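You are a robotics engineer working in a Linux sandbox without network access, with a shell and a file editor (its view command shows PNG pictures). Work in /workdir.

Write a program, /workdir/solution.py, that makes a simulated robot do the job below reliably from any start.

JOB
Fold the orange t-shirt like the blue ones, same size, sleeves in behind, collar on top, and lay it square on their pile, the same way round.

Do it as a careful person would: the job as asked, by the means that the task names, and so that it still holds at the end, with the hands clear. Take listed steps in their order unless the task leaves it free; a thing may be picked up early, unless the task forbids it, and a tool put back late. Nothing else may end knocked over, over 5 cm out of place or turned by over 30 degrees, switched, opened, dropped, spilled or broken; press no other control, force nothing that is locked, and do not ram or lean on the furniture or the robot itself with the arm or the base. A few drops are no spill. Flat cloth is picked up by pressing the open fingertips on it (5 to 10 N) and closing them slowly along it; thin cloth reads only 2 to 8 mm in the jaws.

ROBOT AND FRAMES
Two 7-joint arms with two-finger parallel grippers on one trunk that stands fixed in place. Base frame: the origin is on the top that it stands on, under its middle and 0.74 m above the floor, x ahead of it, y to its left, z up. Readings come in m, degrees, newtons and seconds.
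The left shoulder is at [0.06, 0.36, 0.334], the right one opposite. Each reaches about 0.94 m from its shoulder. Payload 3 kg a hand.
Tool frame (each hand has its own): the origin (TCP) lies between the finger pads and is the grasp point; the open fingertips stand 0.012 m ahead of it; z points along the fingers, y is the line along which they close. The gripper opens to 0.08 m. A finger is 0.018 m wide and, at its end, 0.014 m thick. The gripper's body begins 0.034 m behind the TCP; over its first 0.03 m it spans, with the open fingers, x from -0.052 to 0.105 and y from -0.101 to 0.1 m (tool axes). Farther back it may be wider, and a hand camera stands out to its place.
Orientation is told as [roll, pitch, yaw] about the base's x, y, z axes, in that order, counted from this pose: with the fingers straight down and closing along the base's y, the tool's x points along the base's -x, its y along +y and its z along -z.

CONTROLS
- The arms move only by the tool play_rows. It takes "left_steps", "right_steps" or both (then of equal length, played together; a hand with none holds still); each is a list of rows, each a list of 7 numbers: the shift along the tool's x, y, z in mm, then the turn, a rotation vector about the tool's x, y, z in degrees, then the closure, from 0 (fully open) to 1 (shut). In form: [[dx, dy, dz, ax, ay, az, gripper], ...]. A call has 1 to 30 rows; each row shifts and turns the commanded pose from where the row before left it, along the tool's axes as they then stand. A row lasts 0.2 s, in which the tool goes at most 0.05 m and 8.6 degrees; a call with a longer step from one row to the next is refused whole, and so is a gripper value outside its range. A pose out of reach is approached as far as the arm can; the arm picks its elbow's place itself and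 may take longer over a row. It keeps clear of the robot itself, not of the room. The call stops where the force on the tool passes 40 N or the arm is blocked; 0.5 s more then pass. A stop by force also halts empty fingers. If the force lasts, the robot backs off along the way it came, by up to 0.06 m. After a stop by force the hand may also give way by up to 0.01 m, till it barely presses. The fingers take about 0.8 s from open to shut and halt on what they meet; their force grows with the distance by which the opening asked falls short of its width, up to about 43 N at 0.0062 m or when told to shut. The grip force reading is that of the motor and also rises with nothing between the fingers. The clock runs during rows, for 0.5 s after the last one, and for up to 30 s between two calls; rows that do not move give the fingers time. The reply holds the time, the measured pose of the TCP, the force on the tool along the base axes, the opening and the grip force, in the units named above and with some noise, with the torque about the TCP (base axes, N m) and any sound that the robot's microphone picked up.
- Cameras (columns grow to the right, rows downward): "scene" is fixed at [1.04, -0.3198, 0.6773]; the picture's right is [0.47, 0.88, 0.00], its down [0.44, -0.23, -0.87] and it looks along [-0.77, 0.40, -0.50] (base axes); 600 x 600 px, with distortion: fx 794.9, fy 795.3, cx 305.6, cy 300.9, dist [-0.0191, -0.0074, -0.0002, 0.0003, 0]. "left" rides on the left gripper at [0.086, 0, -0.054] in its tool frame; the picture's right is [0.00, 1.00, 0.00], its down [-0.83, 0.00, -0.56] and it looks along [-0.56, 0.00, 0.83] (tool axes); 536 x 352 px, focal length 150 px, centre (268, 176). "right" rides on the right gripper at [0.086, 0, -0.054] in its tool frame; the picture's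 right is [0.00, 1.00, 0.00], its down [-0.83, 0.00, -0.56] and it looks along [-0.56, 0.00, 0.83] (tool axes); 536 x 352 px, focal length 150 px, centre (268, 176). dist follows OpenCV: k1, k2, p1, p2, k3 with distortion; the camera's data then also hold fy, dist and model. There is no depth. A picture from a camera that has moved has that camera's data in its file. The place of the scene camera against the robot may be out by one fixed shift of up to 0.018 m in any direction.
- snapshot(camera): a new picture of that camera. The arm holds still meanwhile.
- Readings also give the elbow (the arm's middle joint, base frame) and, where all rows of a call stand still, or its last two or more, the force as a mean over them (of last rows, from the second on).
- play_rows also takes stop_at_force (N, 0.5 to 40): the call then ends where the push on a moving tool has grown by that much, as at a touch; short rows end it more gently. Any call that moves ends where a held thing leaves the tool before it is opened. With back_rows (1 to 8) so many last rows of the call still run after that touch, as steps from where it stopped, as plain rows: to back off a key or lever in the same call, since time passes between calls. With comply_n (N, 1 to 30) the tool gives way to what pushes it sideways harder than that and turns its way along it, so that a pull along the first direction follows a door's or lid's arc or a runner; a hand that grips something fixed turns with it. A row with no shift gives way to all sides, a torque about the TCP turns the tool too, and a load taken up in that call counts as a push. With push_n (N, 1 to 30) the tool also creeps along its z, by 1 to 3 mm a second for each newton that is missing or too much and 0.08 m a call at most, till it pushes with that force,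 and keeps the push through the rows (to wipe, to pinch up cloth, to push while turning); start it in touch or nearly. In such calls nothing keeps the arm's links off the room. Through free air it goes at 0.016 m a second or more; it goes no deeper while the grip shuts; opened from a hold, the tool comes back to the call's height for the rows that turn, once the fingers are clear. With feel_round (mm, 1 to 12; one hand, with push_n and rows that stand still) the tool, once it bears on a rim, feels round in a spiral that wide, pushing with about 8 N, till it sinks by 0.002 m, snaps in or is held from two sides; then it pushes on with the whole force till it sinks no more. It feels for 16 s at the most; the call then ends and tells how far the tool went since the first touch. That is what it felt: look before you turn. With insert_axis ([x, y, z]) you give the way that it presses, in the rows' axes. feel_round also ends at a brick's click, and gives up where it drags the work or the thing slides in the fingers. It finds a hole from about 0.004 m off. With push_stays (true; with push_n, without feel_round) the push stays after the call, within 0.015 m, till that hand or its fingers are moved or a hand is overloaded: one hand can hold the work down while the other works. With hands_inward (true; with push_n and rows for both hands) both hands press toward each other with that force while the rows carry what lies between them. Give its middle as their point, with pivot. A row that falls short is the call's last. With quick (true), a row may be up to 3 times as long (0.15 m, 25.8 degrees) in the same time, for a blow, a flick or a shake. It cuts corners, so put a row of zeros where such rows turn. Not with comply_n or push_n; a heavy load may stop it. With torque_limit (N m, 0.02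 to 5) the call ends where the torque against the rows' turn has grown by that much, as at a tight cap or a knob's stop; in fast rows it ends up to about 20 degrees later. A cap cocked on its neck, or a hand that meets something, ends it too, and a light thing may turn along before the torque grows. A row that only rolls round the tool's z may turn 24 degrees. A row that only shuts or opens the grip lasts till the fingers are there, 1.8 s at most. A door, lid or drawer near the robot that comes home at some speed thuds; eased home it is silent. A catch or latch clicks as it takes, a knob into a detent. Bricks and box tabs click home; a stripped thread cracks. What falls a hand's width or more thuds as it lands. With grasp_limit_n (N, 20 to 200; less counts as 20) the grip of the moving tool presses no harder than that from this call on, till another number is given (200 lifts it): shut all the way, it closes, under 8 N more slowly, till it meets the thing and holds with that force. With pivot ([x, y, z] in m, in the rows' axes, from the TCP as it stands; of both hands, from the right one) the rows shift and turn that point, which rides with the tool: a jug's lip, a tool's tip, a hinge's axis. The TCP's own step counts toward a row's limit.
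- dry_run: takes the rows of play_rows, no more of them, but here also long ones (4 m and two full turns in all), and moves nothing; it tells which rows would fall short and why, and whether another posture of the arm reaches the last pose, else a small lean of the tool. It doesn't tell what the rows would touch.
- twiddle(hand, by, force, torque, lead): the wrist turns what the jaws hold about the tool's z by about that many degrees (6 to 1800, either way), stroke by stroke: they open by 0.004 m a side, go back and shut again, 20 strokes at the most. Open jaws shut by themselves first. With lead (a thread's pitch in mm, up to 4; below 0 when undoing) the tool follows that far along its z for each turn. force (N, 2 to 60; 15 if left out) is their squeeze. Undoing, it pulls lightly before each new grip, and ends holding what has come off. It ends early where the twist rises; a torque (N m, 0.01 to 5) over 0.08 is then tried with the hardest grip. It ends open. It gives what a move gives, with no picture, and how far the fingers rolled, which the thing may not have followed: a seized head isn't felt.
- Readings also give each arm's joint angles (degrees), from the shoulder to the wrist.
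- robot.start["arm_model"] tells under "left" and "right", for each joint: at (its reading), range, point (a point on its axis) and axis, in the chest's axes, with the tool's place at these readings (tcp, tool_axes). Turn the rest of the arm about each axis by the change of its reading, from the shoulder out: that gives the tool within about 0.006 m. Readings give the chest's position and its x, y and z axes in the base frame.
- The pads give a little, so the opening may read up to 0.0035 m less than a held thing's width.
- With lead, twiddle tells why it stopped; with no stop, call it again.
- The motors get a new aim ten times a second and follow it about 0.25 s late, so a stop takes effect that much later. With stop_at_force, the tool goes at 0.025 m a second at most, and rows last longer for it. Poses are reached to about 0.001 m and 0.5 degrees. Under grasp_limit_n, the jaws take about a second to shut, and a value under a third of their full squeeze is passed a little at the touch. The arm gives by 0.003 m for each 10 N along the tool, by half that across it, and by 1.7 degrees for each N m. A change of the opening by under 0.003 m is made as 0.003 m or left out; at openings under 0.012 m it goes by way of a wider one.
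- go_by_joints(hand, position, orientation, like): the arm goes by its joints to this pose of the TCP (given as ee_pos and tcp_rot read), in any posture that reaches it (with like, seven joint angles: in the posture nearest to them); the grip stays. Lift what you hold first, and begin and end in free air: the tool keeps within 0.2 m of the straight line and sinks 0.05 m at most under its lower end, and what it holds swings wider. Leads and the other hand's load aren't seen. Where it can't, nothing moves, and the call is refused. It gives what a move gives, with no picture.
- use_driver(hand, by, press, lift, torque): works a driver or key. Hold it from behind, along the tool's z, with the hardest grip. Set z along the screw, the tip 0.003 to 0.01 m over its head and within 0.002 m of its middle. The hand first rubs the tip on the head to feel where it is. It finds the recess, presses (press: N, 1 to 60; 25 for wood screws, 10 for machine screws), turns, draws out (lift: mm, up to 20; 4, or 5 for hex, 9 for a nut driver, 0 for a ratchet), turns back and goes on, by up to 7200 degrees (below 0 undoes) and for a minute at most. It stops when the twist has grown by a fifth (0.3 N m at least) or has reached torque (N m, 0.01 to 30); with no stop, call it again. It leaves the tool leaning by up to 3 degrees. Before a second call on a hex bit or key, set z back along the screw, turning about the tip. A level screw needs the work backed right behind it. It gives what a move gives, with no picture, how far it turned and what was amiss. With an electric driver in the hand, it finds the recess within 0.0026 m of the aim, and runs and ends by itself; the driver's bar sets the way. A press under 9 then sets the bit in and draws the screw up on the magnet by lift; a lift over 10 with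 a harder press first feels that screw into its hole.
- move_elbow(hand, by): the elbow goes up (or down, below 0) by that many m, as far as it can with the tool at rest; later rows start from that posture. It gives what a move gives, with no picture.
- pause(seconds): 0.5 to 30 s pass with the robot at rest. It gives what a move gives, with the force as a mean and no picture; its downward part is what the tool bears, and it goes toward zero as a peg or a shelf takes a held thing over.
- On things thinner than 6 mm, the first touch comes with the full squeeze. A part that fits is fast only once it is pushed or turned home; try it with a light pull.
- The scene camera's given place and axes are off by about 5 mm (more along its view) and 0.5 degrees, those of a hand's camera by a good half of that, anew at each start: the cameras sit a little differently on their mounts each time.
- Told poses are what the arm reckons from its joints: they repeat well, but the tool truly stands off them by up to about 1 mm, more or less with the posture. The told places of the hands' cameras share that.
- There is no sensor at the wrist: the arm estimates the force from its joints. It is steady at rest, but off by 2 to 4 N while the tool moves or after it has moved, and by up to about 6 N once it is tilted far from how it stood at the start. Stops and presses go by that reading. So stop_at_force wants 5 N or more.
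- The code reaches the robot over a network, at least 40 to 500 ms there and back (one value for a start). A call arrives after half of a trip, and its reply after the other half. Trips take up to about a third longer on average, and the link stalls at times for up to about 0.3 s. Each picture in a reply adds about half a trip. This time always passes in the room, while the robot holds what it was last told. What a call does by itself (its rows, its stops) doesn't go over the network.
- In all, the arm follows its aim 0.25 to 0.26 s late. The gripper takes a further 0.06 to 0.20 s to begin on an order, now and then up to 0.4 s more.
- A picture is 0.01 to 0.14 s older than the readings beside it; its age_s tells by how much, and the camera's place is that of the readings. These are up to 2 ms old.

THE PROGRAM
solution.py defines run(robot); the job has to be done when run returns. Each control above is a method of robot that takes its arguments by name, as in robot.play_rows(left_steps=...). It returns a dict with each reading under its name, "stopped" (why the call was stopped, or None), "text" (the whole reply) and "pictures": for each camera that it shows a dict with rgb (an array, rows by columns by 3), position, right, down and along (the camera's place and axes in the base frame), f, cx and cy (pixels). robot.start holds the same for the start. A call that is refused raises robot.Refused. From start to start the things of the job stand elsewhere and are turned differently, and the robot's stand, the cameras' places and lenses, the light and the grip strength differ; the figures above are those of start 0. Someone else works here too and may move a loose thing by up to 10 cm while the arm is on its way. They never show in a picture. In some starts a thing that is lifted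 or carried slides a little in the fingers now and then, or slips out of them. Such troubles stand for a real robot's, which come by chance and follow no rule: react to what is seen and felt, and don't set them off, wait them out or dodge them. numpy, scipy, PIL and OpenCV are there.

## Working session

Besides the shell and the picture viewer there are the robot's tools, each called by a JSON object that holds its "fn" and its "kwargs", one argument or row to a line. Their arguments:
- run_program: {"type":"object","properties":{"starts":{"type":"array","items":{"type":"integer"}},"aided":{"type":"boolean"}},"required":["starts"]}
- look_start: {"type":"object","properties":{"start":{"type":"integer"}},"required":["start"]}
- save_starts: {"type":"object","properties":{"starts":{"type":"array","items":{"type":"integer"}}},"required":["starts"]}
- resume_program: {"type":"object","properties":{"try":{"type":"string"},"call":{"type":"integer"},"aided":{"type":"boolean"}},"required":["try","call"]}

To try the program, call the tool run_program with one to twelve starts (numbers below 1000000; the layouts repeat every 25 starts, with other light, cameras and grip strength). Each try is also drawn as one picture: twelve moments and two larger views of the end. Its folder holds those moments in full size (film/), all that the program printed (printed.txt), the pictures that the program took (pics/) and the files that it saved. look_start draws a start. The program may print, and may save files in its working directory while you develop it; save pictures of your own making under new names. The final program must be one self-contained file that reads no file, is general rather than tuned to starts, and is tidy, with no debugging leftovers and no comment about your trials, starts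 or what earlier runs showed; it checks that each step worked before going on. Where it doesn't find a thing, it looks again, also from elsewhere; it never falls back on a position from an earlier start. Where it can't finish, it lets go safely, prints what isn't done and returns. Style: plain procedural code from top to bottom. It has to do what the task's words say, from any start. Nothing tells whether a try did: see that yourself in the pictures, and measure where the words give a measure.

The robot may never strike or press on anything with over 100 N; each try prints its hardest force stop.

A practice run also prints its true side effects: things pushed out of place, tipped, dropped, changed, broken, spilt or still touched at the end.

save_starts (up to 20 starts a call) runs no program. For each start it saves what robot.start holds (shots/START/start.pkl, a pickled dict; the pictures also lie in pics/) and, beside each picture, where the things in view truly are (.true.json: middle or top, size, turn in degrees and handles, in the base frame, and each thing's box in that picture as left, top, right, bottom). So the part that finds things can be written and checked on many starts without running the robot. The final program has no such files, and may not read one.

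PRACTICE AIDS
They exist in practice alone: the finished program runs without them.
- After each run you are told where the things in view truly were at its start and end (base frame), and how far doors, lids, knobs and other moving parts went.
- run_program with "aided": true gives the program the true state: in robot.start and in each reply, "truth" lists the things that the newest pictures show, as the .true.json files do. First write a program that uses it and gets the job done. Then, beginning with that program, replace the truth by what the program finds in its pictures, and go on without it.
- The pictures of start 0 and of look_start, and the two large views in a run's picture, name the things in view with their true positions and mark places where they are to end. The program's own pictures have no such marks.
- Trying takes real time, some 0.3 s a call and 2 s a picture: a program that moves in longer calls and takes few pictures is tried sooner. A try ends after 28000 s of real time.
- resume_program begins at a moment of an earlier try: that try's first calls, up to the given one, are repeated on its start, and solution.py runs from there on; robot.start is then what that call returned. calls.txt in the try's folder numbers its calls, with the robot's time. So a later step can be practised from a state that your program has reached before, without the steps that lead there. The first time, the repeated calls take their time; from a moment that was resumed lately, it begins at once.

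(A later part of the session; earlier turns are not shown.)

View /workdir/my/scenes2.png

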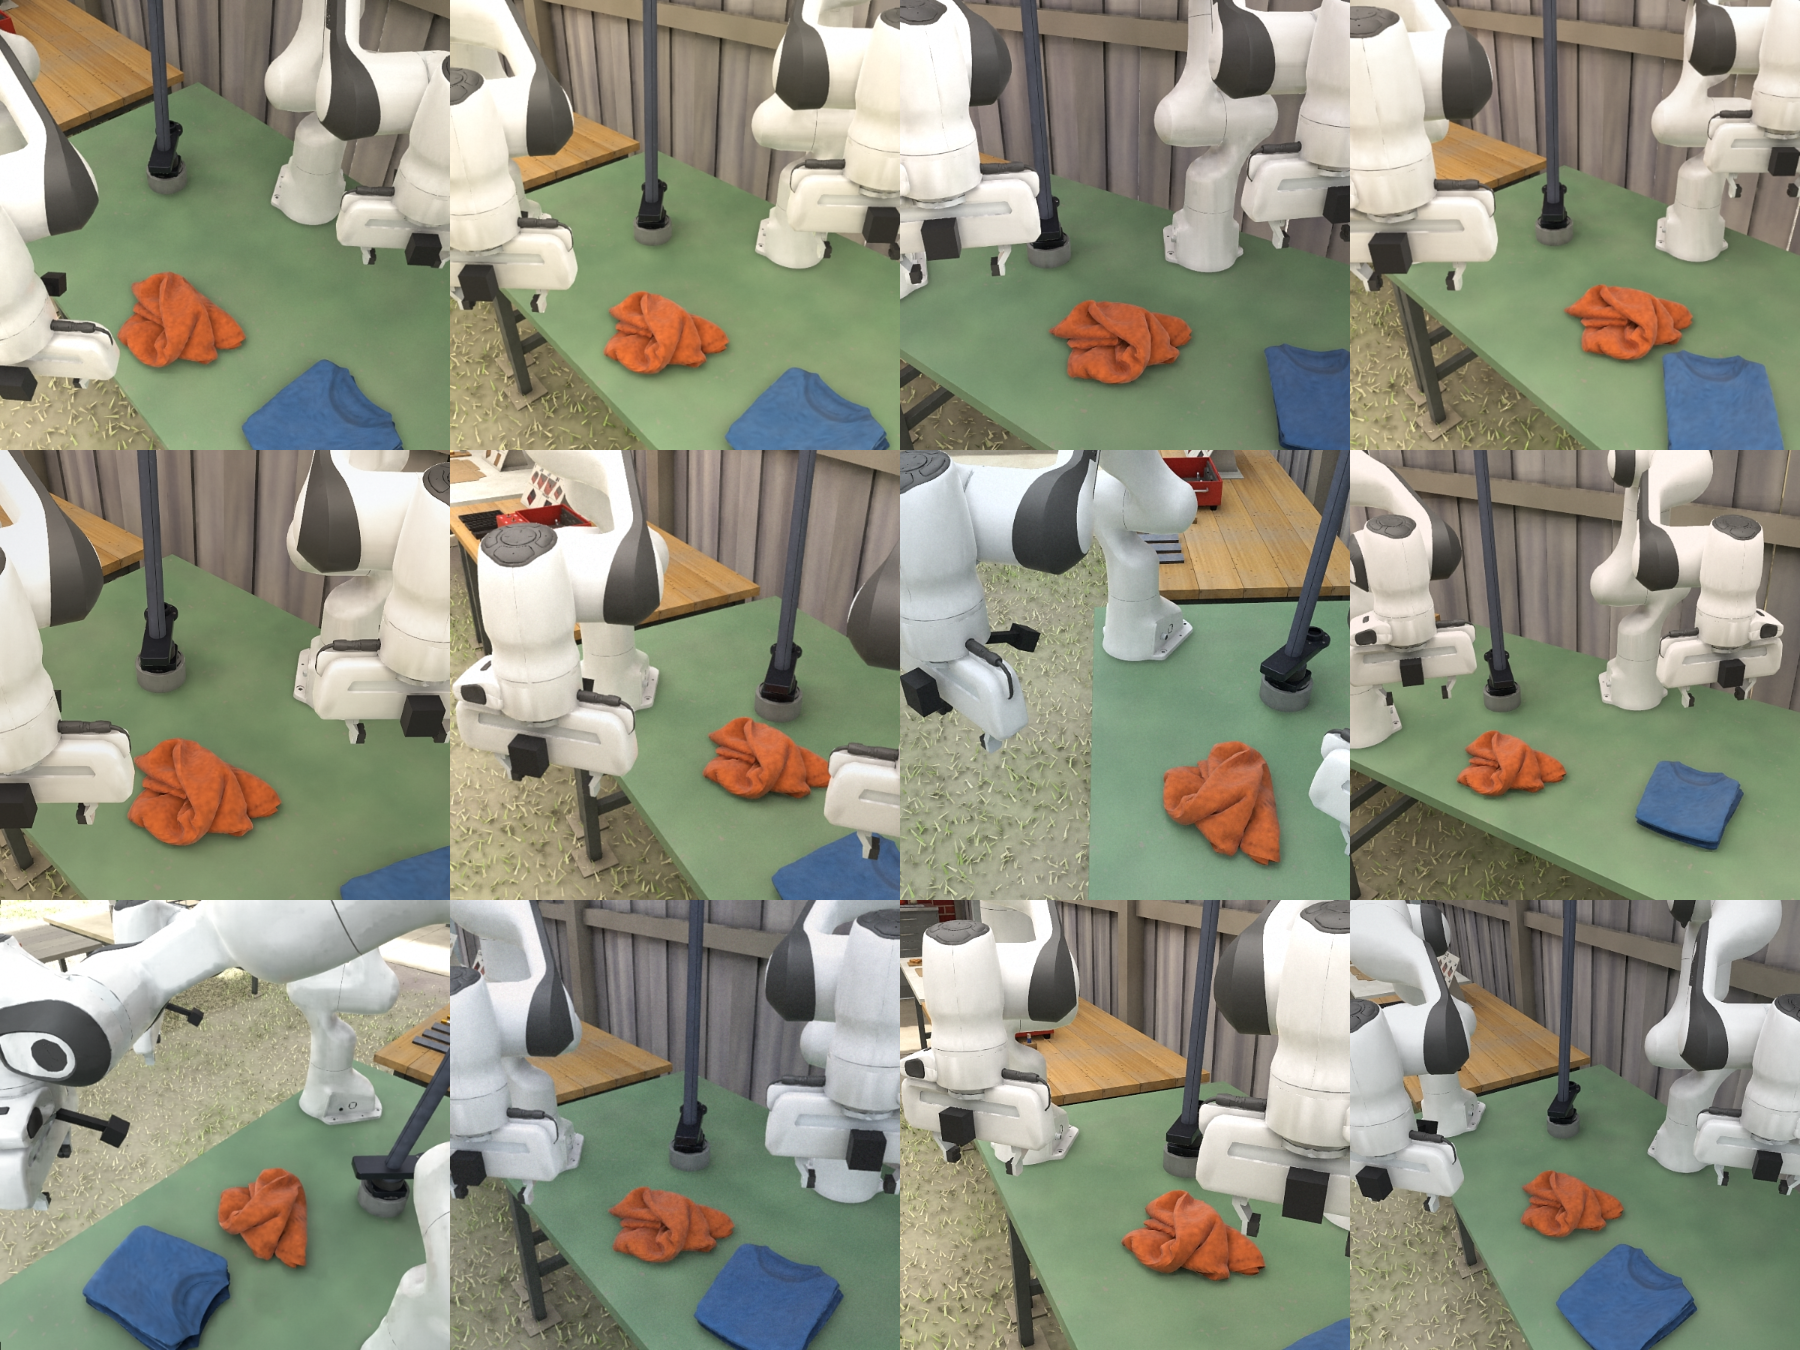

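```bash
mkdir -p /workdir/dev && cd /workdir/dev && cat > lib0.py <<'EOF'
import time, pickle
import numpy as np
import cv2
from scipy.spatial.transform import Rotation as Rot

DOWN = np.diag([-1.0, 1.0, -1.0])
HANDS = ("left", "right")
S = {}

def rpy(roll, pitch, yaw):
    return Rot.from_euler("xyz", [roll, pitch, yaw], degrees=True).as_matrix() @ DOWN

def note(reply):
    S["last"] = reply
    return reply

def pose(hand):
    r = S["last"]
    return np.array(r[hand + "_ee_pos"], float), rpy(*r[hand + "_tcp_rot"])

def begin(robot):
    S["robot"] = robot
    S["last"] = robot.start
    S["grip"] = {h: (0.0 if robot.start[h + "_opening"] > 0.02 else 1.0) for h in HANDS}
    S["n"] = 0

def rows_for(start, poses, grips):
    p, R = start
    rows = []
    for (q, Q), g in zip(poses, grips):
        d = R.T @ (q - p) * 1000
        a = np.degrees(Rot.from_matrix(R.T @ Q).as_rotvec())
        rows.append([*map(float, d), *map(float, a), float(g)])
        p, R = q, Q
    return rows

def between(a, b, t):
    w = Rot.from_matrix(a[1].T @ b[1]).as_rotvec()
    return a[0] + t * (b[0] - a[0]), a[1] @ Rot.from_rotvec(w * t).as_matrix()

def move(ways, step=0.045, turn=8.0, grip=None, hold=0, **kw):
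    """ways: hand -> list of (p, R)"""
    if grip: S["grip"].update(grip)
    cur = {h: pose(h) for h in ways}
    seq = {h: [] for h in ways}
    prev = dict(cur)
    for k in range(max(len(w) for w in ways.values())):
        tgt = {}
        for h, w in ways.items():
            p, R = w[min(k, len(w) - 1)]
            tgt[h] = (np.array(p, float), prev[h][1] if R is None else R)
        n = 1
        for h in ways:
            n = max(n, np.linalg.norm(tgt[h][0] - prev[h][0]) / step,
                    np.degrees(Rot.from_matrix(prev[h][1].T @ tgt[h][1]).magnitude()) / turn)
        n = int(np.ceil(n))
        for h in ways:
            seq[h] += [between(prev[h], tgt[h], (i + 1) / n) for i in range(n)]
        prev = tgt
    for h in ways:
        seq[h] += [seq[h][-1]] * hold
    total = len(next(iter(seq.values())))
    for i in range(0, total, 30):
        args = {h + "_steps": rows_for(pose(h), seq[h][i:i + 30], [S["grip"][h]] * 30) for h in ways}
        t = time.time()
        r = note(S["robot"].play_rows(**args, **kw))
        print("move", {h: (r[h + "_ee_pos"], r[h + "_tcp_rot"], r[h + "_wrist_force"], r[h+"_opening"]) for h in ways}, r["stopped"], "clock", r["clock"], "real %.1f" % (time.time() - t), list(r["pictures"]))
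        if r["stopped"]:
            break
    return r

def snap(cam, tag=""):
    r = S["robot"].snapshot(camera=cam)
    pic = r["pictures"][cam]
    S["n"] += 1
    pickle.dump({"pic": pic, "truth": r.get("truth"), "last": {k: v for k, v in S["last"].items() if k != "pictures"}}, open("v%03d_%s_%s.pkl" % (S["n"], cam, tag), "wb"))
    return pic
EOF
cat > e1.py <<'EOF'
def run(robot):
    begin(robot)
    import os, sys
    print(os.getcwd(), sys.version)
    r = move({"left": [([0.25, 0.25, 0.5], rpy(0, 20, 0))], "right": [([0.25, -0.2, 0.5], rpy(0, 20, 0))]})
    print(r["text"])
    snap("left"); snap("right"); snap("scene")
    print(robot.snapshot(camera="left").keys())
    r = move({"left": [([0.35, 0.45, 0.4], rpy(0, 30, 0))], "right": [([0.25, -0.04, 0.2], rpy(0, 30, 0))]})
    print(r["text"])
    snap("left"); snap("right"); snap("scene")
    r = move({"left": [([0.35, 0.26, 0.15], rpy(0, 30, 0))], "right": [([0.3, -0.3, 0.4], rpy(0, 30, 0))]})
    print(r["text"])
    snap("left"); snap("right"); snap("scene")
EOF
cat lib0.py e1.py > ../solution.py
```

```text
(no output)
```

{"fn": "run_program", "kwargs": {
  "starts": [0],
  "aided": true
}}

```text
start 0: the program ran to its end; ended at 8 s after 13 calls; force stops 0; side effects: none; picture: runs/004_start0/film.png
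truly, at the start (base frame, m): orange t-shirt middle [0.247, -0.043, 0.026], its own corners (two of the hem, then the upper outer ends) [[0.24, -0.026, 0.001], [0.221, -0.09, 0.001], [0.211, -0.131, 0.005], [0.254, 0.055, 0.001]], the middle of its top edge [0.164, -0.123, 0.001], 24% lying open; folded blue t-shirt middle [0.373, 0.261, 0.031], turned 66.0 degrees; folded blue t-shirt middle [0.365, 0.271, 0.01], turned 63.0 degrees
truly, at the end (base frame, m): orange t-shirt middle [0.247, -0.043, 0.026], its own corners (two of the hem, then the upper outer ends) [[0.24, -0.026, 0.001], [0.221, -0.09, 0.001], [0.211, -0.131, 0.005], [0.254, 0.055, 0.001]], the middle of its top edge [0.164, -0.123, 0.001], 24% lying open; folded blue t-shirt middle [0.373, 0.261, 0.031], turned 66.0 degrees; folded blue t-shirt middle [0.365, 0.271, 0.01], turned 63.0 degrees
ight_torque: [-0.14, 0.28, -0.02]
right_opening: 0.0801
right_finger_force: 0.1
right_joint angles: [14.4, -44.6, 10.2, 130.6, 14.8, 111.8, 23.7]
right_elbow: [-0.1029, -0.387, 0.616]
left joints allow a turn about the tool's z of: [320.0, -200.0]
right joints allow a turn about the tool's z of: [140.0, -330.0]
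chest position: [0.0001, 0.0, 0.3339]
chest axes: [[1.0, 0.0, 0.0], [0.0, 1.0, 0.0], [0.0, 0.0, 1.0]]
dict_keys(['stopped', 'text', 'taken', 'truth', 'pictures'])
move {'left': ([0.3488, 0.4514, 0.3994], [-0.3, 30.2, 0.2], [-1.0, 1.1, 0.4], 0.0801), 'right': ([0.2496, -0.0392, 0.2012], [-0.1, 30.5, -0.2], [-0.8, 0.4, -0.2], 0.0801)} None clock 5.3 real 2.1 []
clock: 5.3
left_ee_pos: [0.3488, 0.4514, 0.3994]
left_tcp_rot: [-0.3, 30.2, 0.2]
left_wrist_force: [-1.0, 1.1, 0.4]
left_torque: [-0.01, -0.19, 0.18]
left_opening: 0.0801
left_finger_force: 0.0
left_joint angles: [8.0, -27.4, -17.7, 132.5, -10.8, 104.0, -5.1]
left_elbow: [-0.0111, 0.3951, 0.6509]
right_ee_pos: [0.2496, -0.0392, 0.2012]
right_tcp_rot: [-0.1, 30.5, -0.2]
right_wrist_force: [-0.8, 0.4, -0.2]
right_torque: [-0.02, -0.11, -0.04]
right_opening: 0.0801
right_finger_force: 0.1
right_joint angles: [18.2, -7.4, 31.4, 145.9, 29.2, 65.1, 30.7]
right_elbow: [0.074, -0.31, 0.6561]
left joints allow a turn about the tool's z of: [280.0, -130.0]
right joints allow a turn about the tool's z of: [90.0, -240.0]
chest position: [0.0001, 0.0, 0.3339]
chest axes: [[1.0, 0.0, 0.0], [0.0, 1.0, 0.0], [0.0, 0.0, 1.0]]
move {'left': ([0.3483, 0.2603, 0.149], [0.8, 30.5, 0.1], [1.2, 0.7, 0.6], 0.0801), 'right': ([0.2987, -0.301, 0.3986], [0.5, 29.9, 0.0], [-0.9, 2.0, 0.1], 0.0801)} None clock 8.0 real 1.8 []
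clock: 8.0
left_ee_pos: [0.3483, 0.2603, 0.149]
left_tcp_rot: [0.8, 30.5, 0.1]
left_wrist_force: [1.2, 0.7, 0.6]
left_torque: [-0.05, 0.14, 0.15]
left_opening: 0.0801
left_finger_force: 0.1
left_joint angles: [21.7, -4.3, -6.4, 152.6, 7.5, 61.6, 10.1]
left_elbow: [0.117, 0.347, 0.655]
right_ee_pos: [0.2987, -0.301, 0.3986]
right_tcp_rot: [0.5, 29.9, 0.0]
right_wrist_force: [-0.9, 2.0, 0.1]
right_torque: [-0.28, 0.09, 0.01]
right_opening: 0.0801
right_finger_force: 0.0
right_joint angles: [4.6, -36.7, 3.7, 141.0, 6.4, 105.3, 7.1]
right_elbow: [-0.0629, -0.3649, 0.637]
left joints allow a turn about the tool's z of: [220.0, -110.0]
right joints allow a turn about the tool's z of: [190.0, -290.0]
chest position: [0.0001, 0.0, 0.3339]
chest axes: [[1.0, -0.0001, 0.0], [0.0001, 1.0, 0.0], [0.0, 0.0, 1.0]]
```

```bash
cd /workdir; ls -R runs/004_start0 | head -60; head -8 runs/004_start0/printed.txt; cat runs/004_start0/calls.txt; ls
```

```text
runs/004_start0:
calls.txt
film
film.png
pics
printed.txt
solution.py
v001_left_.pkl
v002_right_.pkl
v003_scene_.pkl
v004_left_.pkl
v005_right_.pkl
v006_scene_.pkl
v007_left_.pkl
v008_right_.pkl
v009_scene_.pkl

runs/004_start0/film:
00_0s.png
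01_0s.png
02_3s.png
03_3s.png
04_3s.png
05_6s.png
06_6s.png
07_8s.png
08_8s.png
09_8s.png
10_8s.png
11_8s.png

runs/004_start0/pics:
000_left.json
000_left.png
000_right.json
000_right.png
000_scene.json
000_scene.png
002_left.json
002_left.png
003_right.json
003_right.png
004_scene.json
004_scene.png
005_left.json
005_left.png
007_left.json
007_left.png
008_right.json
008_right.png
009_scene.json
009_scene.png
011_left.json
011_left.png
012_right.json
012_right.png
013_scene.json
013_scene.png
/workdir/runs/004_start0 3.13.15 (main, Aug  5 2026, 12:25:43) [GCC 15.3.0]
move {'left': ([0.2499, 0.2498, 0.5], [-0.1, 19.6, -0.2], [-1.1, -1.6, -1.4], 0.0801), 'right': ([0.2496, -0.1998, 0.4991], [-0.2, 19.7, 0.1], [1.3, 1.3, -1.0], 0.0801)} None clock 2.4 real 1.8 []
clock: 2.4
left_ee_pos: [0.2499, 0.2498, 0.5]
left_tcp_rot: [-0.1, 19.6, -0.2]
left_wrist_force: [-1.1, -1.6, -1.4]
left_torque: [0.22, -0.06, -0.02]
left_opening: 0.0801
1 2.4 s play_rows
2 2.5 s snapshot
3 2.6 s snapshot
4 2.8 s snapshot
5 3.0 s snapshot
6 5.3 s play_rows
7 5.4 s snapshot
8 5.5 s snapshot
9 5.7 s snapshot
10 8.0 s play_rows
11 8.1 s snapshot
12 8.2 s snapshot
13 8.4 s snapshot
dev
my
pics
runs
shots
solution.py
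start0
```

View /workdir/runs/004_start0/film.png

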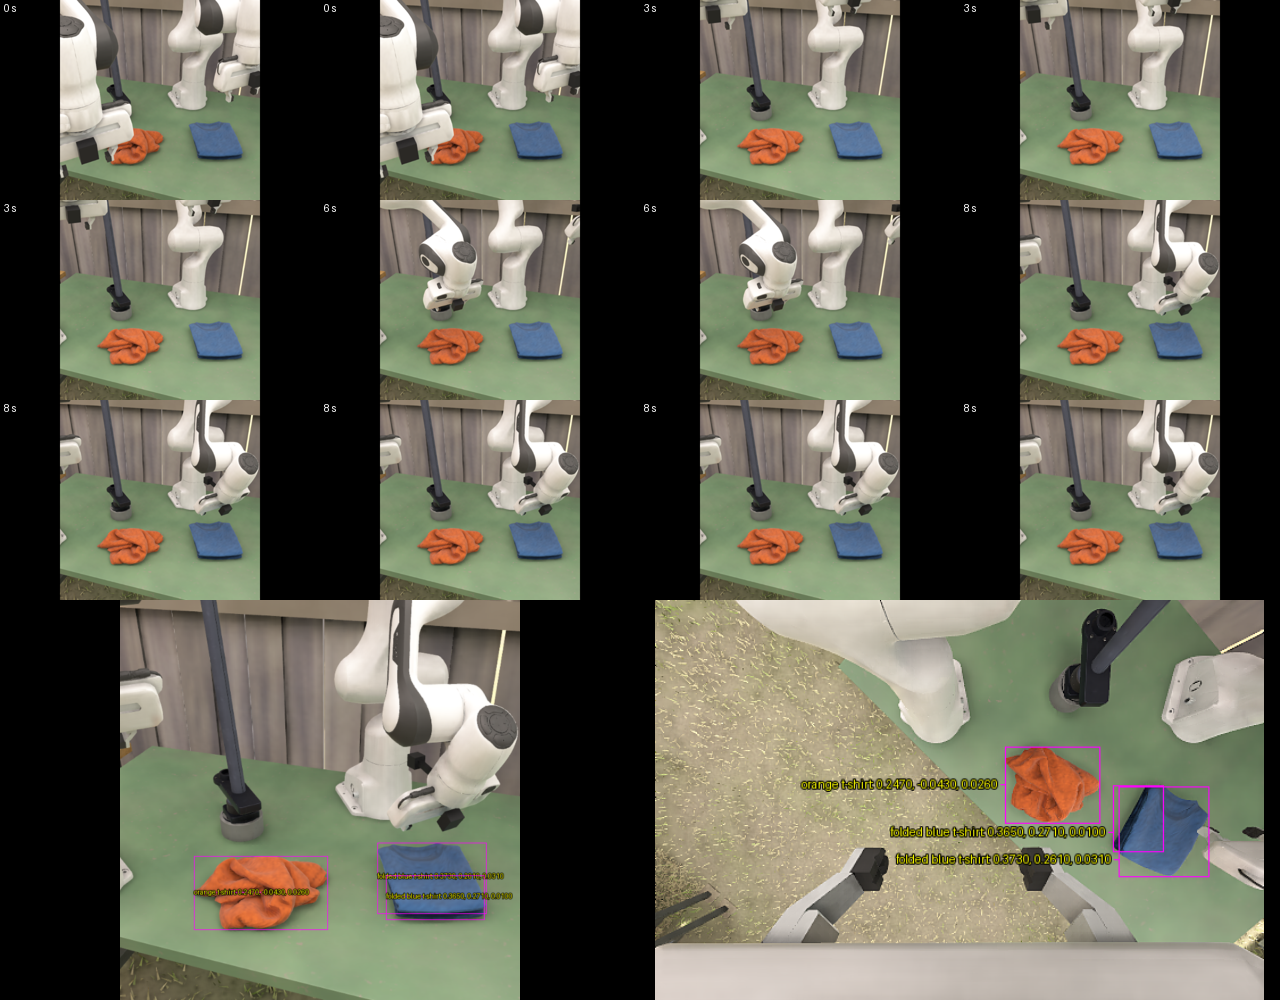

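```bash
cd /workdir/dev && cat > viz.py <<'EOF'
import numpy as np, cv2, pickle, glob, json, sys
def project(pic, P):
    d = P - np.asarray(pic["position"])
    z = d @ np.asarray(pic["along"])
    x = d @ np.asarray(pic["right"]) / np.maximum(z,1e-4); y = d @ np.asarray(pic["down"]) / np.maximum(z,1e-4)
    if "dist" in pic:
        k1,k2,p1,p2,k3 = pic["dist"]; r2 = np.minimum(x*x+y*y,2)
        s = 1+k1*r2+k2*r2*r2+k3*r2**3
        x,y = x*s+2*p1*x*y+p2*(r2+2*x*x), y*s+p1*(r2+2*y*y)+2*p2*x*y
    u = pic["cx"]+pic["f"]*x; v = pic["cy"]+pic.get("fy",pic["f"])*y
    u = np.where(z>1e-3,u,-1e4)
    return u,v
def top(pic, x0=-0.3,x1=1.0,y0=-0.6,y1=0.9,res=0.002,z=0.0,grid=0.1):
    xs = np.arange(x1,x0,-res); ys = np.arange(y1,y0,-res)
    X,Y = np.meshgrid(xs,ys,indexing="ij")
    u,v = project(pic,np.stack([X,Y,np.full_like(X,z)],-1))
    im = cv2.remap(np.ascontiguousarray(pic["rgb"][...,::-1]),u.astype("f4"),v.astype("f4"),cv2.INTER_CUBIC)
    if grid:
        for gx in np.arange(np.ceil(x0/grid)*grid,x1,grid):
            for gy in np.arange(np.ceil(y0/grid)*grid,y1,grid):
                c=(int(round((y1-gy)/res)),int(round((x1-gx)/res)))
                cv2.drawMarker(im,c,(255,255,255),cv2.MARKER_CROSS,5,1)
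            cv2.putText(im,"%.2f"%gx,(2,int((x1-gx)/res)+4),0,0.4,(0,255,255),1)
        for gy in np.arange(np.ceil(y0/grid)*grid,y1,grid):
            cv2.putText(im,"%.2f"%gy,(int((y1-gy)/res)-14,12),0,0.4,(0,255,255),1)
    return im
def load(p):
    if p.endswith('.png'):
        d=json.load(open(p[:-4]+'.json')); d={k:(np.array(v) if isinstance(v,list) else v) for k,v in d.items()}
        d['rgb']=cv2.imread(p)[...,::-1].copy(); return d
    return pickle.load(open(p,"rb"))["pic"]
def tile(ims,cols,scale=1.0):
    h=max(i.shape[0] for i in ims); w=max(i.shape[1] for i in ims)
    ims=[cv2.copyMakeBorder(i,0,h-i.shape[0],0,w-i.shape[1],cv2.BORDER_CONSTANT) for i in ims]
    while len(ims)%cols: ims.append(np.zeros_like(ims[0]))
    o=np.vstack([np.hstack(ims[r:r+cols]) for r in range(0,len(ims),cols)])
    return o if scale==1 else cv2.resize(o,None,fx=scale,fy=scale,interpolation=cv2.INTER_AREA if scale<1 else cv2.INTER_CUBIC)
EOF
python3 -c "
from viz import *
f=sorted(glob.glob('../runs/004_start0/v*.pkl'))
cv2.imwrite('../my/a.png',tile([top(load(f[i])) for i in (0,1,3,7)],2))
cv2.imwrite('../my/b.png',tile([load(f[i])['rgb'][...,::-1] for i in (4,6)],1,2.5))
"
```

```text
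(no output)
```

View /workdir/my/a.png

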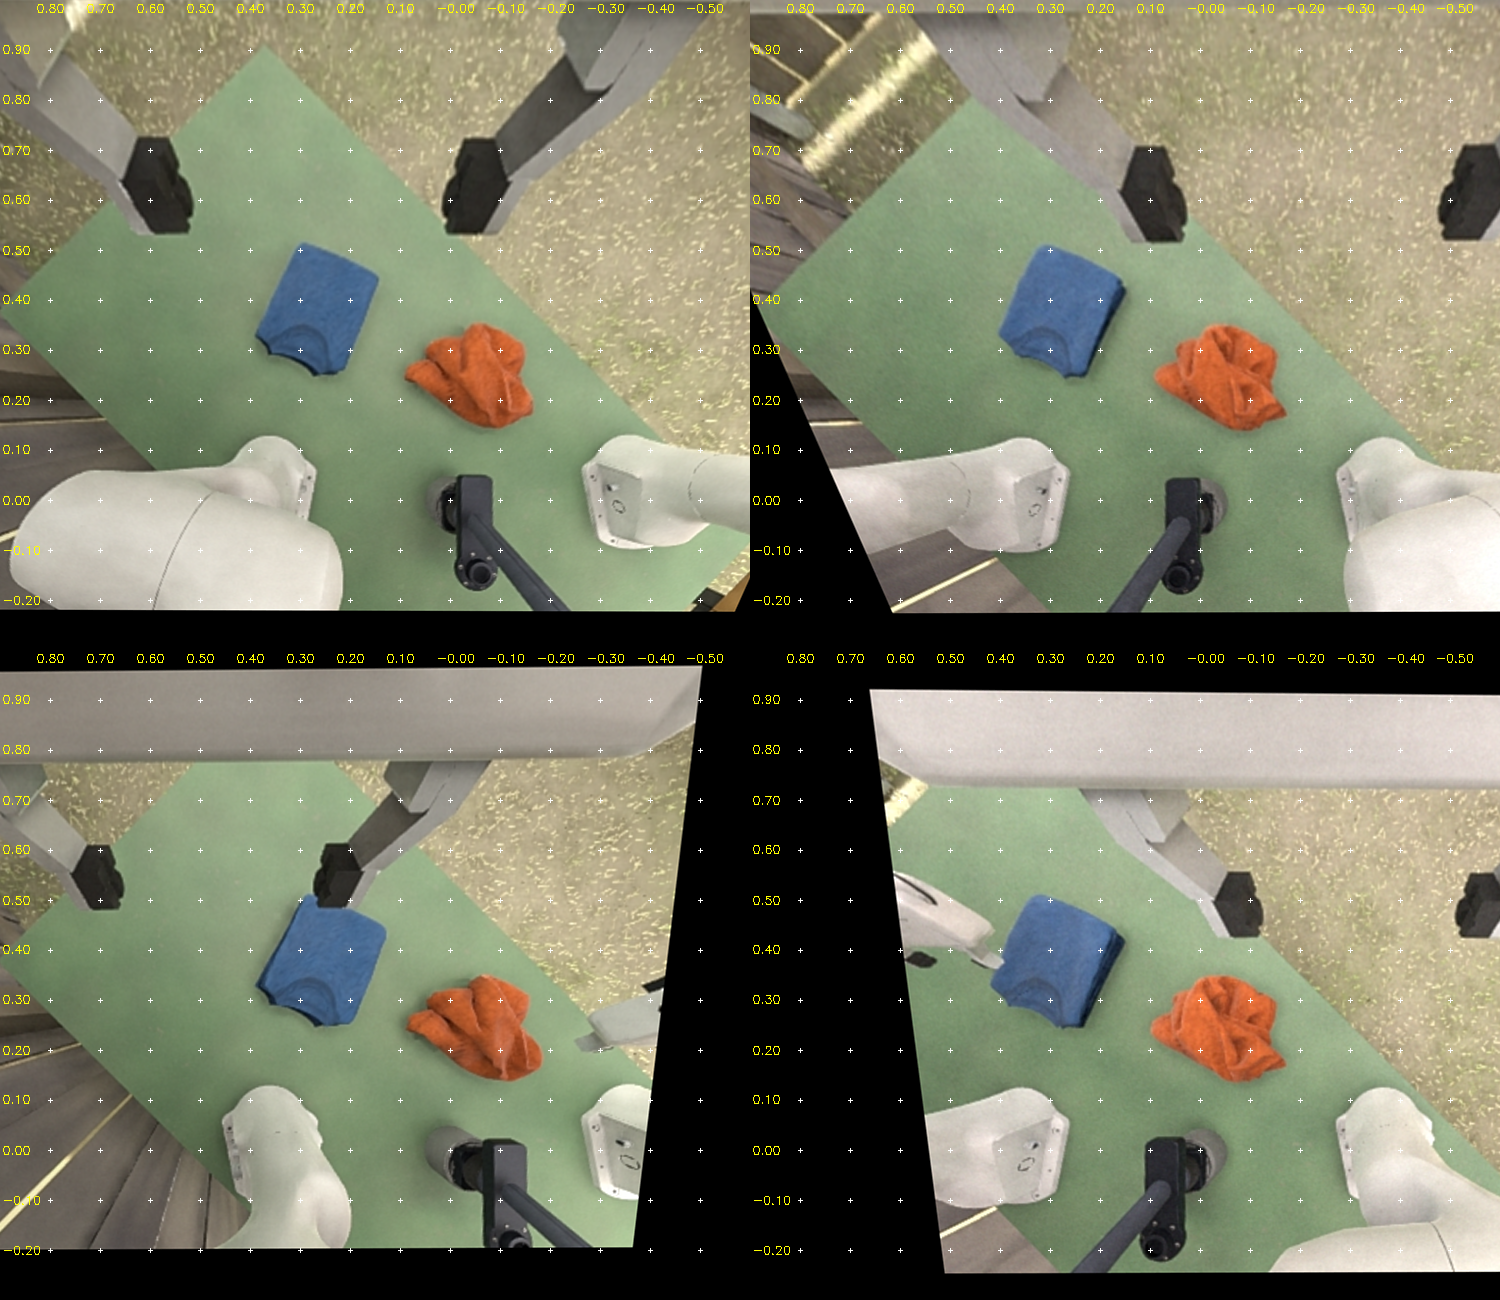

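View /workdir/my/b.png

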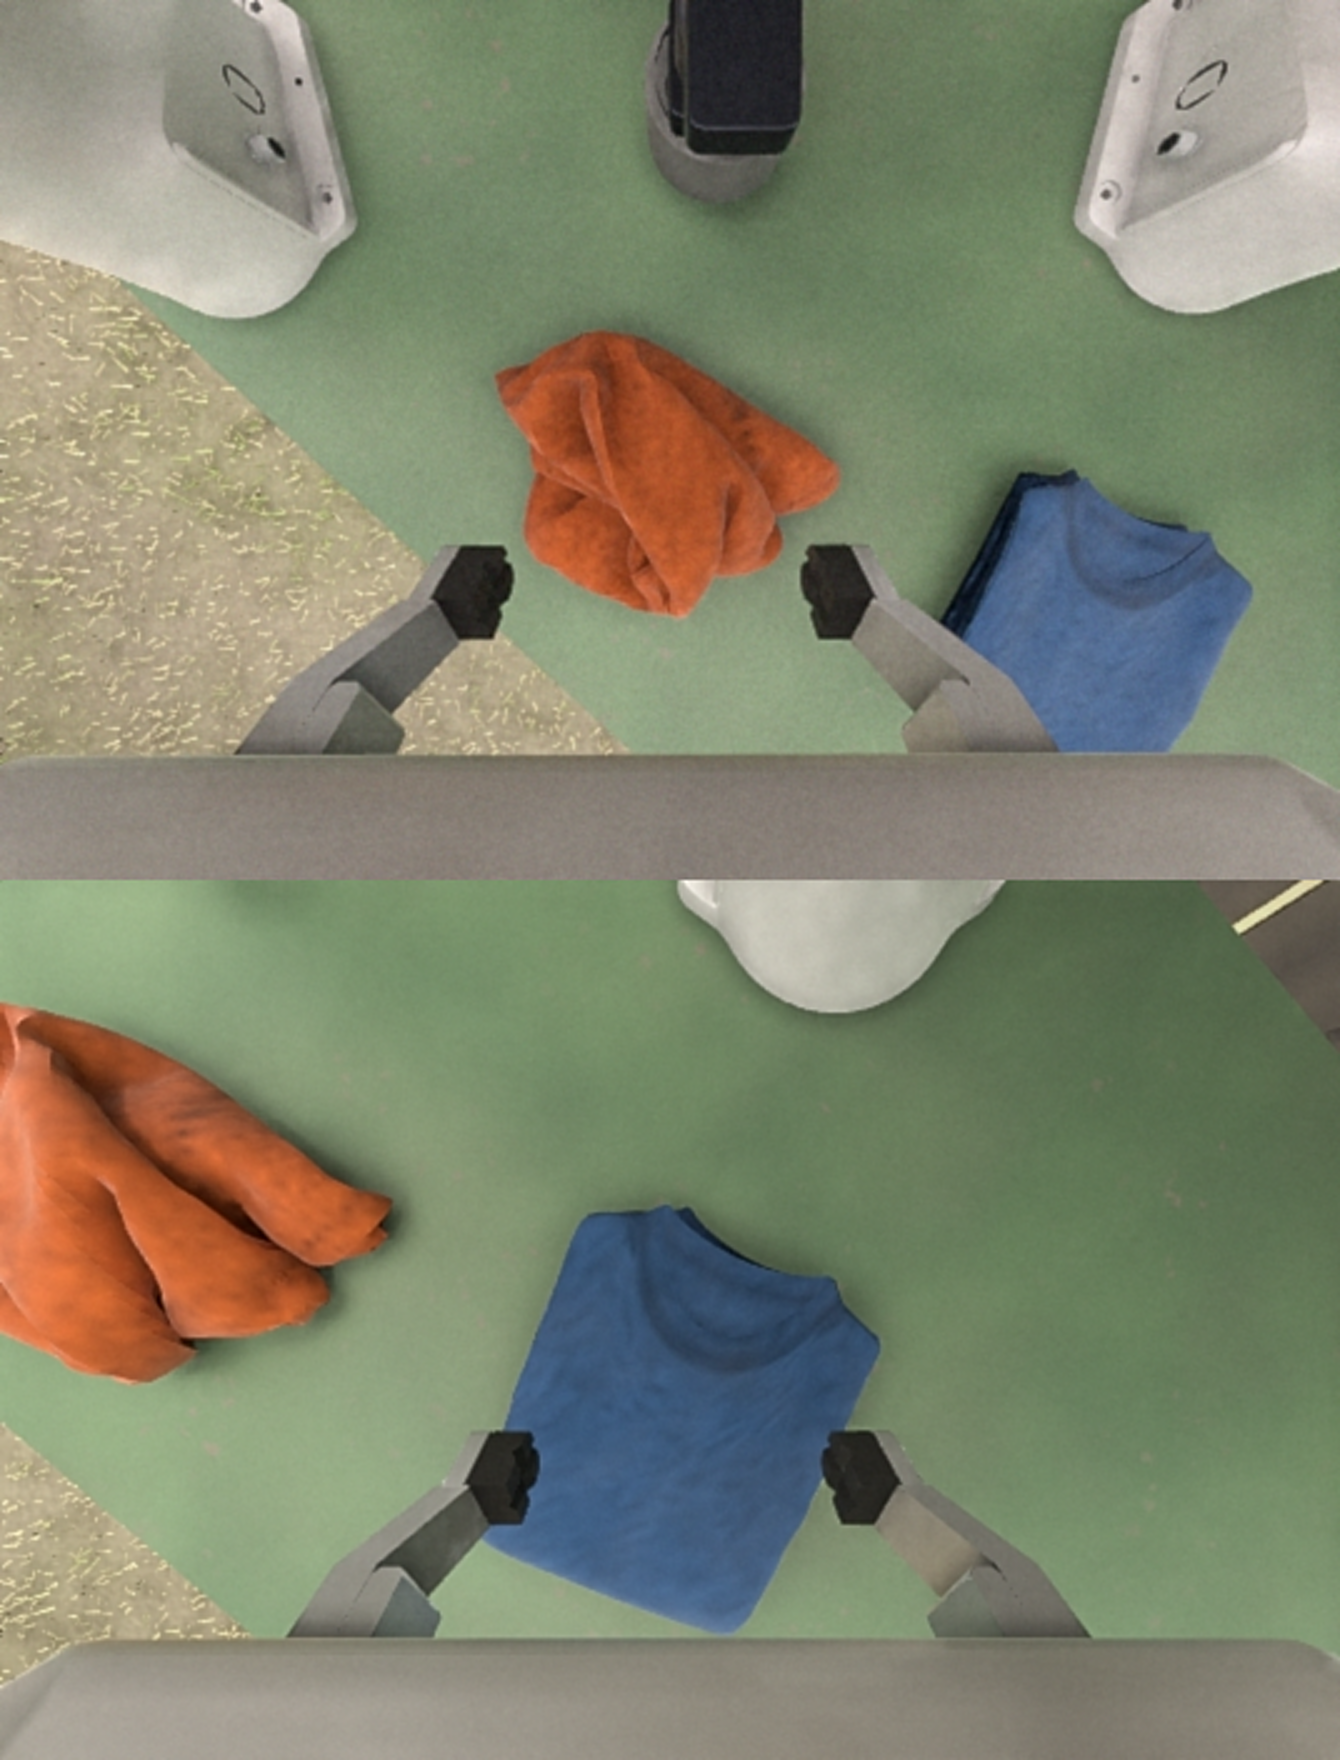

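```bash
cd /workdir/dev && cat >> lib0.py <<'EOF'

def play(**kw):
    t = time.time()
    r = note(S["robot"].play_rows(**kw))
    hs = [h for h in HANDS if h + "_steps" in kw]
    print("play", {h: (r[h + "_ee_pos"], r[h + "_tcp_rot"], r[h + "_wrist_force"], r[h+"_opening"], r[h+"_finger_force"]) for h in hs}, r["stopped"], "clock", r["clock"], "real %.1f" % (time.time() - t))
    return r

def truth():
    r = S["last"]
    t = r.get("truth")
    if t:
        t = t["things"] if isinstance(t, dict) else t
        for x in t:
            if "orange" in x["name"]:
                print("TRUTH", {k: v for k, v in x.items() if k not in ("name", "box")})
                return x

def tsnap(cam, tag=""):
    r = S["robot"].snapshot(camera=cam)
    pic = r["pictures"][cam]
    S["n"] += 1
    pickle.dump({"pic": pic, "truth": r.get("truth"), "last": {k: v for k, v in S["last"].items() if k != "pictures"}}, open("v%03d_%s_%s.pkl" % (S["n"], cam, tag), "wb"))
    S["last"]["truth"] = r.get("truth")
    return truth()
EOF
cat > e2.py <<'EOF'
def run(robot):
    begin(robot)
    R = rpy(0, 0, -90)
    move({"left": [([0.35, 0.15, 0.3], rpy(0,0,-45)), ([0.25, 0.055, 0.10], R)], "right": [([0.45, -0.3, 0.35], rpy(0, 0, 0))]})
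    tsnap("left")
    move({"left": [([0.25, 0.055, 0.02], R)]}, step=0.02)
    r = play(left_steps=[[0, 0, 2, 0, 0, 0, 0]] * 10, stop_at_force=6)
    print(r["text"])
    tsnap("left")
    r = play(left_steps=[[0, 0, 0, 0, 0, 0, g] for g in np.linspace(0.1, 1, 10)] + [[0, 0, 0, 0, 0, 0, 1]] * 2, push_n=7)
    print(r["text"])
    S["grip"]["left"] = 1
    tsnap("left")
    move({"left": [([0.25, 0.055, 0.15], R)]}, step=0.03)
    tsnap("left"); tsnap("scene")
    move({"left": [([0.3, 0.0, 0.40], R)]}, step=0.03)
    tsnap("scene")
    move({"left": [([0.33, 0.0, 0.72], R)], "right": [([0.33, -0.35, 0.35], rpy(50, 0, 0) @ Rot.from_euler("z", -90, degrees=True).as_matrix())]}, step=0.03, hold=5)
    tsnap("left"); tsnap("scene"); tsnap("right")
EOF
cat lib0.py e2.py > ../solution.py
```

```text
(no output)
```

{"fn": "run_program", "kwargs": {
  "starts": [0],
  "aided": true
}}

```text
start 0: the program ran to its end; ended at 21 s after 16 calls; force stops 0; side effects: kids tee is still touched; picture: runs/005_start0/film.png
truly, at the start (base frame, m): orange t-shirt middle [0.247, -0.043, 0.026], its own corners (two of the hem, then the upper outer ends) [[0.24, -0.026, 0.001], [0.221, -0.09, 0.001], [0.211, -0.131, 0.005], [0.254, 0.055, 0.001]], the middle of its top edge [0.164, -0.123, 0.001], 24% lying open; folded blue t-shirt middle [0.373, 0.261, 0.031], turned 66.0 degrees; folded blue t-shirt middle [0.365, 0.271, 0.01], turned 63.0 degrees
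truly, at the end (base frame, m): orange t-shirt middle [0.321, -0.023, 0.519], its own corners (two of the hem, then the upper outer ends) [[0.298, 0.05, 0.464], [0.404, -0.031, 0.308], [0.275, -0.051, 0.312], [0.328, 0.002, 0.708]], the middle of its top edge [0.299, 0.029, 0.531], 12% lying open
], [0.222, -0.09, 0.001], [0.211, -0.131, 0.006], [0.251, 0.055, 0.002]], 'lies_open': 0.22, 'neck': [0.164, -0.121, 0.001]}
move {'left': ([0.2486, 0.0553, 0.1459], [-0.1, 0.2, -90.0], [-2.4, -0.7, -1.9], 0.0042)} None clock 13.6 real 10.9 []
TRUTH {'centre': [0.249, -0.037, 0.05], 'corners': [[0.158, -0.126, 0.002], [0.299, -0.147, 0.006], [0.353, -0.034, 0.029], [0.241, 0.089, 0.148]], 'top_z': 0.173, 'own_corners': [[0.239, -0.025, 0.001], [0.222, -0.09, 0.001], [0.211, -0.13, 0.006], [0.248, 0.056, 0.134]], 'lies_open': 0.21, 'neck': [0.174, -0.072, 0.005]}
TRUTH {'centre': [0.249, -0.037, 0.05], 'corners': [[0.158, -0.126, 0.002], [0.299, -0.147, 0.006], [0.353, -0.034, 0.029], [0.241, 0.089, 0.148]], 'top_z': 0.173, 'own_corners': [[0.239, -0.025, 0.001], [0.222, -0.09, 0.001], [0.211, -0.13, 0.006], [0.249, 0.056, 0.134]], 'lies_open': 0.21, 'neck': [0.174, -0.072, 0.005]}
move {'left': ([0.3009, -0.0009, 0.4006], [-0.1, 0.2, -89.9], [-0.4, 1.2, -1.7], 0.0042)} None clock 16.3 real 16.3 []
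TRUTH {'centre': [0.299, -0.029, 0.2], 'corners': [[0.223, -0.079, 0.001], [0.409, -0.061, 0.011], [0.402, 0.004, 0.057], [0.276, 0.053, 0.163]], 'top_z': 0.426, 'own_corners': [[0.292, 0.049, 0.143], [0.393, -0.053, 0.002], [0.228, -0.064, 0.001], [0.3, 0.0, 0.389]], 'lies_open': 0.14, 'neck': [0.284, 0.025, 0.211]}
move {'left': ([0.3286, 0.001, 0.7201], [0.1, 0.0, -90.0], [-1.7, -0.6, -1.1], 0.0042), 'right': ([0.3299, -0.3498, 0.3504], [-0.3, -50.0, 90.2], [-1.8, 1.2, 0.0], 0.0801)} None clock 20.7 real 27.6 []
TRUTH {'centre': [0.321, -0.023, 0.519], 'corners': [[0.275, -0.085, 0.324], [0.326, -0.099, 0.359], [0.411, 0.015, 0.357], [0.29, 0.067, 0.49]], 'top_z': 0.745, 'own_corners': [[0.298, 0.05, 0.464], [0.405, -0.031, 0.308], [0.275, -0.051, 0.312], [0.328, 0.002, 0.708]], 'lies_open': 0.12, 'neck': [0.299, 0.029, 0.531]}
TRUTH {'centre': [0.321, -0.023, 0.519], 'corners': [[0.276, -0.085, 0.324], [0.326, -0.098, 0.359], [0.411, 0.015, 0.357], [0.29, 0.067, 0.49]], 'top_z': 0.745, 'own_corners': [[0.298, 0.05, 0.464], [0.405, -0.031, 0.309], [0.275, -0.051, 0.312], [0.328, 0.002, 0.708]], 'lies_open': 0.12, 'neck': [0.299, 0.029, 0.531]}
TRUTH {'centre': [0.321, -0.023, 0.519], 'corners': [[0.275, -0.085, 0.325], [0.326, -0.099, 0.359], [0.411, 0.014, 0.357], [0.29, 0.067, 0.49]], 'top_z': 0.745, 'own_corners': [[0.298, 0.05, 0.464], [0.405, -0.031, 0.308], [0.275, -0.051, 0.312], [0.328, 0.002, 0.708]], 'lies_open': 0.12, 'neck': [0.299, 0.029, 0.531]}
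```

```bash
cd /workdir/dev; grep -E "^(move|play)" ../runs/005_start0/printed.txt; grep -vE "^(move|play|TRUTH|left_|right_|chest|clock)" ../runs/005_start0/printed.txt; python3 -c "
from viz import *
f=sorted(glob.glob('../runs/005_start0/v*.pkl'))
cv2.imwrite('../my/a.png',tile([load(x)['rgb'][...,::-1] for x in f if 'scene' not in x]+[cv2.resize(load(x)['rgb'][...,::-1],(352,352)) for x in f if 'scene' in x],3))
"
```

```text
move {'left': ([0.2488, 0.0554, 0.1002], [0.0, 0.1, -90.1], [-0.7, -1.8, 0.0], 0.0801), 'right': ([0.4501, -0.2999, 0.3498], [0.0, 0.0, 0.0], [0.3, 1.3, -0.5], 0.0801)} None clock 3.0 real 2.4 []
move {'left': ([0.2507, 0.0542, 0.0201], [-0.2, 0.0, -90.0], [-0.6, -0.6, -1.6], 0.0801)} None clock 4.8 real 3.3 []
play {'left': ([0.2511, 0.0534, 0.0146], [0.0, -0.1, -90.0], [-1.4, 0.2, -0.3], 0.0801, 0.1)} stopped in row 5 (left hand): the force on the tool changed by as much as was asked; the commanded pose now lies on the row's line, as far along as the tool got clock 6.4 real 7.3
play {'left': ([0.2516, 0.0535, 0.0143], [0.0, -0.4, -90.0], [1.5, -0.4, 6.6], 0.0042, 43.2)} None clock 11.8 real 30.2
move {'left': ([0.2486, 0.0553, 0.1459], [-0.1, 0.2, -90.0], [-2.4, -0.7, -1.9], 0.0042)} None clock 13.6 real 10.9 []
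move {'left': ([0.3009, -0.0009, 0.4006], [-0.1, 0.2, -89.9], [-0.4, 1.2, -1.7], 0.0042)} None clock 16.3 real 16.3 []
move {'left': ([0.3286, 0.001, 0.7201], [0.1, 0.0, -90.0], [-1.7, -0.6, -1.1], 0.0042), 'right': ([0.3299, -0.3498, 0.3504], [-0.3, -50.0, 90.2], [-1.8, 1.2, 0.0], 0.0801)} None clock 20.7 real 27.6 []
left joints allow a turn about the tool's z of: [230.0, -200.0]
stopped in row 5 (left hand): the force on the tool changed by as much as was asked; the commanded pose now lies on the row's line, as far along as the tool got
left joints allow a turn about the tool's z of: [230.0, -200.0]
```

View /workdir/my/a.png

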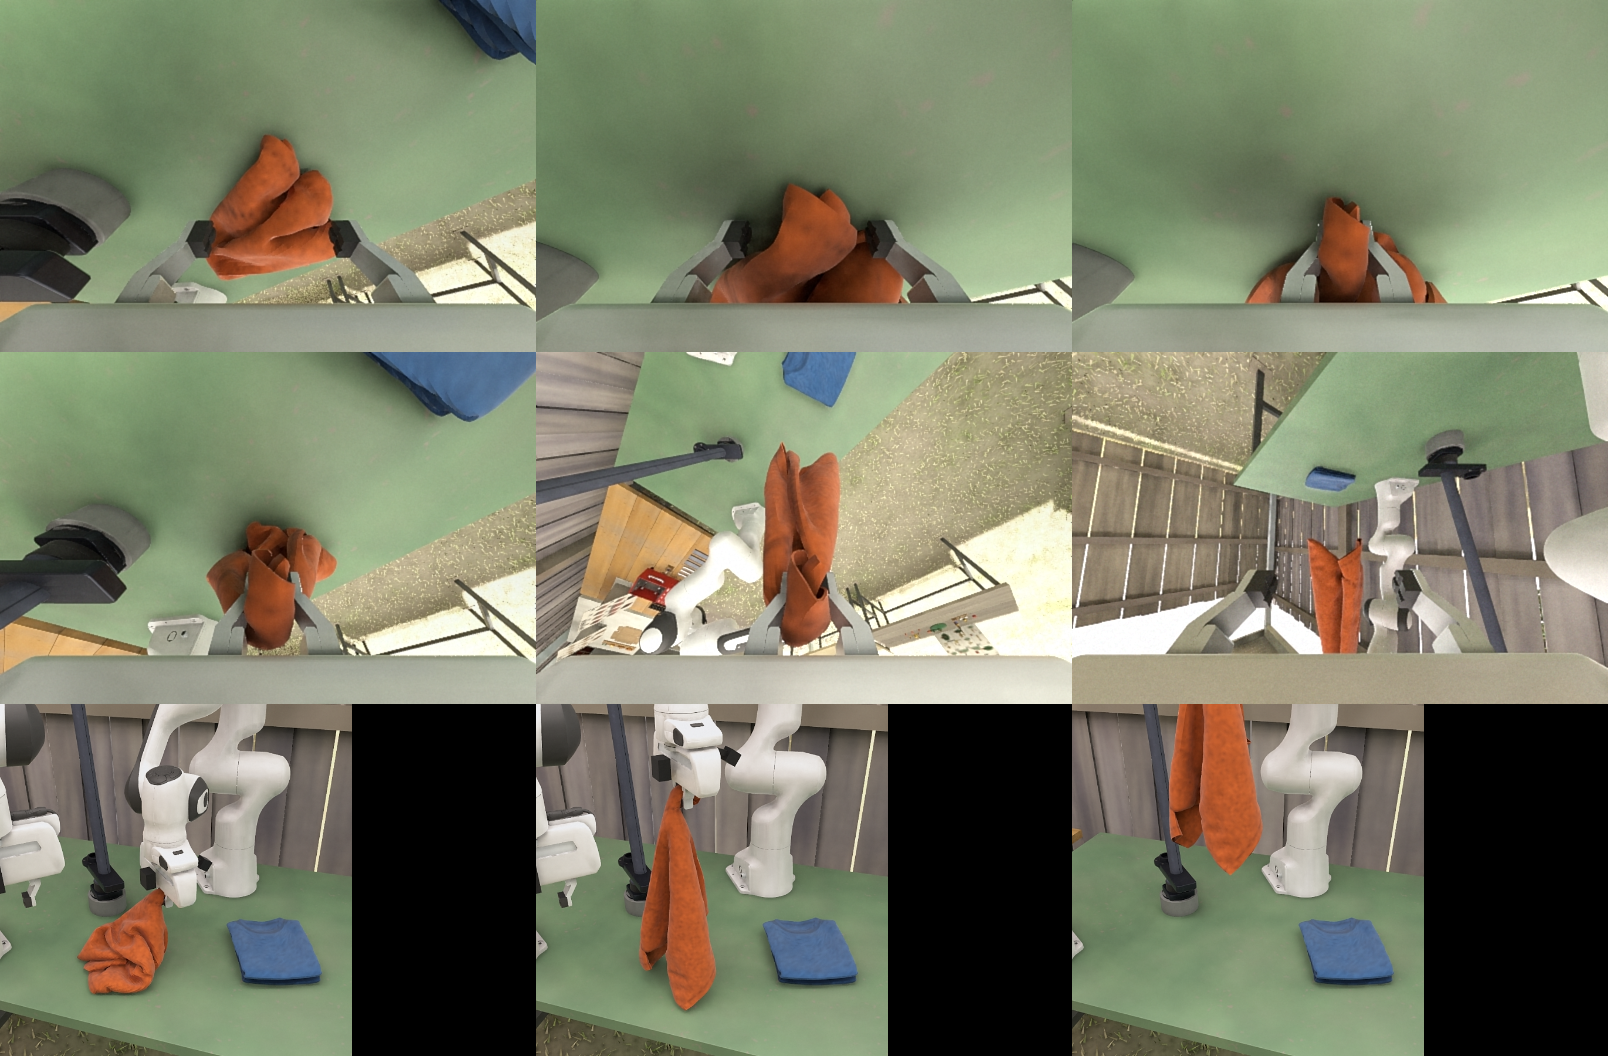

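```bash
cd /workdir/dev && cat > e3.py <<'EOF'
def run(robot):
    begin(robot)
    note(robot.pause(seconds=0.5))
    S["grip"] = {"left": 1, "right": 0}
    RL = rpy(0, 0, -90)
    RR = rpy(60, 0, 0) @ Rot.from_euler("z", -90, degrees=True).as_matrix()
    move({"right": [([0.278, -0.16, 0.36], RR), ([0.278, -0.055, 0.322], RR)]})
    tsnap("right")
    play(right_steps=[[0, 0, 0, 0, 0, 0, 1]] * 2)
    S["grip"]["right"] = 1
    tsnap("right")
    move({"left": [([0.33, 0.16, 0.5], RL)], "right": [([0.33, -0.18, 0.5], rpy(0, 0, 90))]}, hold=3)
    t = tsnap("scene")
    for d in (0.36, 0.38, 0.40, 0.42):
        r = move({"left": [([0.33, -0.18 + d, 0.5], RL)]}, hold=2)
        print(r["right_wrist_force"])
        if abs(r["right_wrist_force"][1]) > 5: break
    tsnap("scene"); tsnap("left"); tsnap("right")
EOF
cat lib0.py e3.py > ../solution.py; cat ../runs/005_start0/calls.txt | tail -3
```

```text
14 20.8 s snapshot
15 21.0 s snapshot
16 21.1 s snapshot
```

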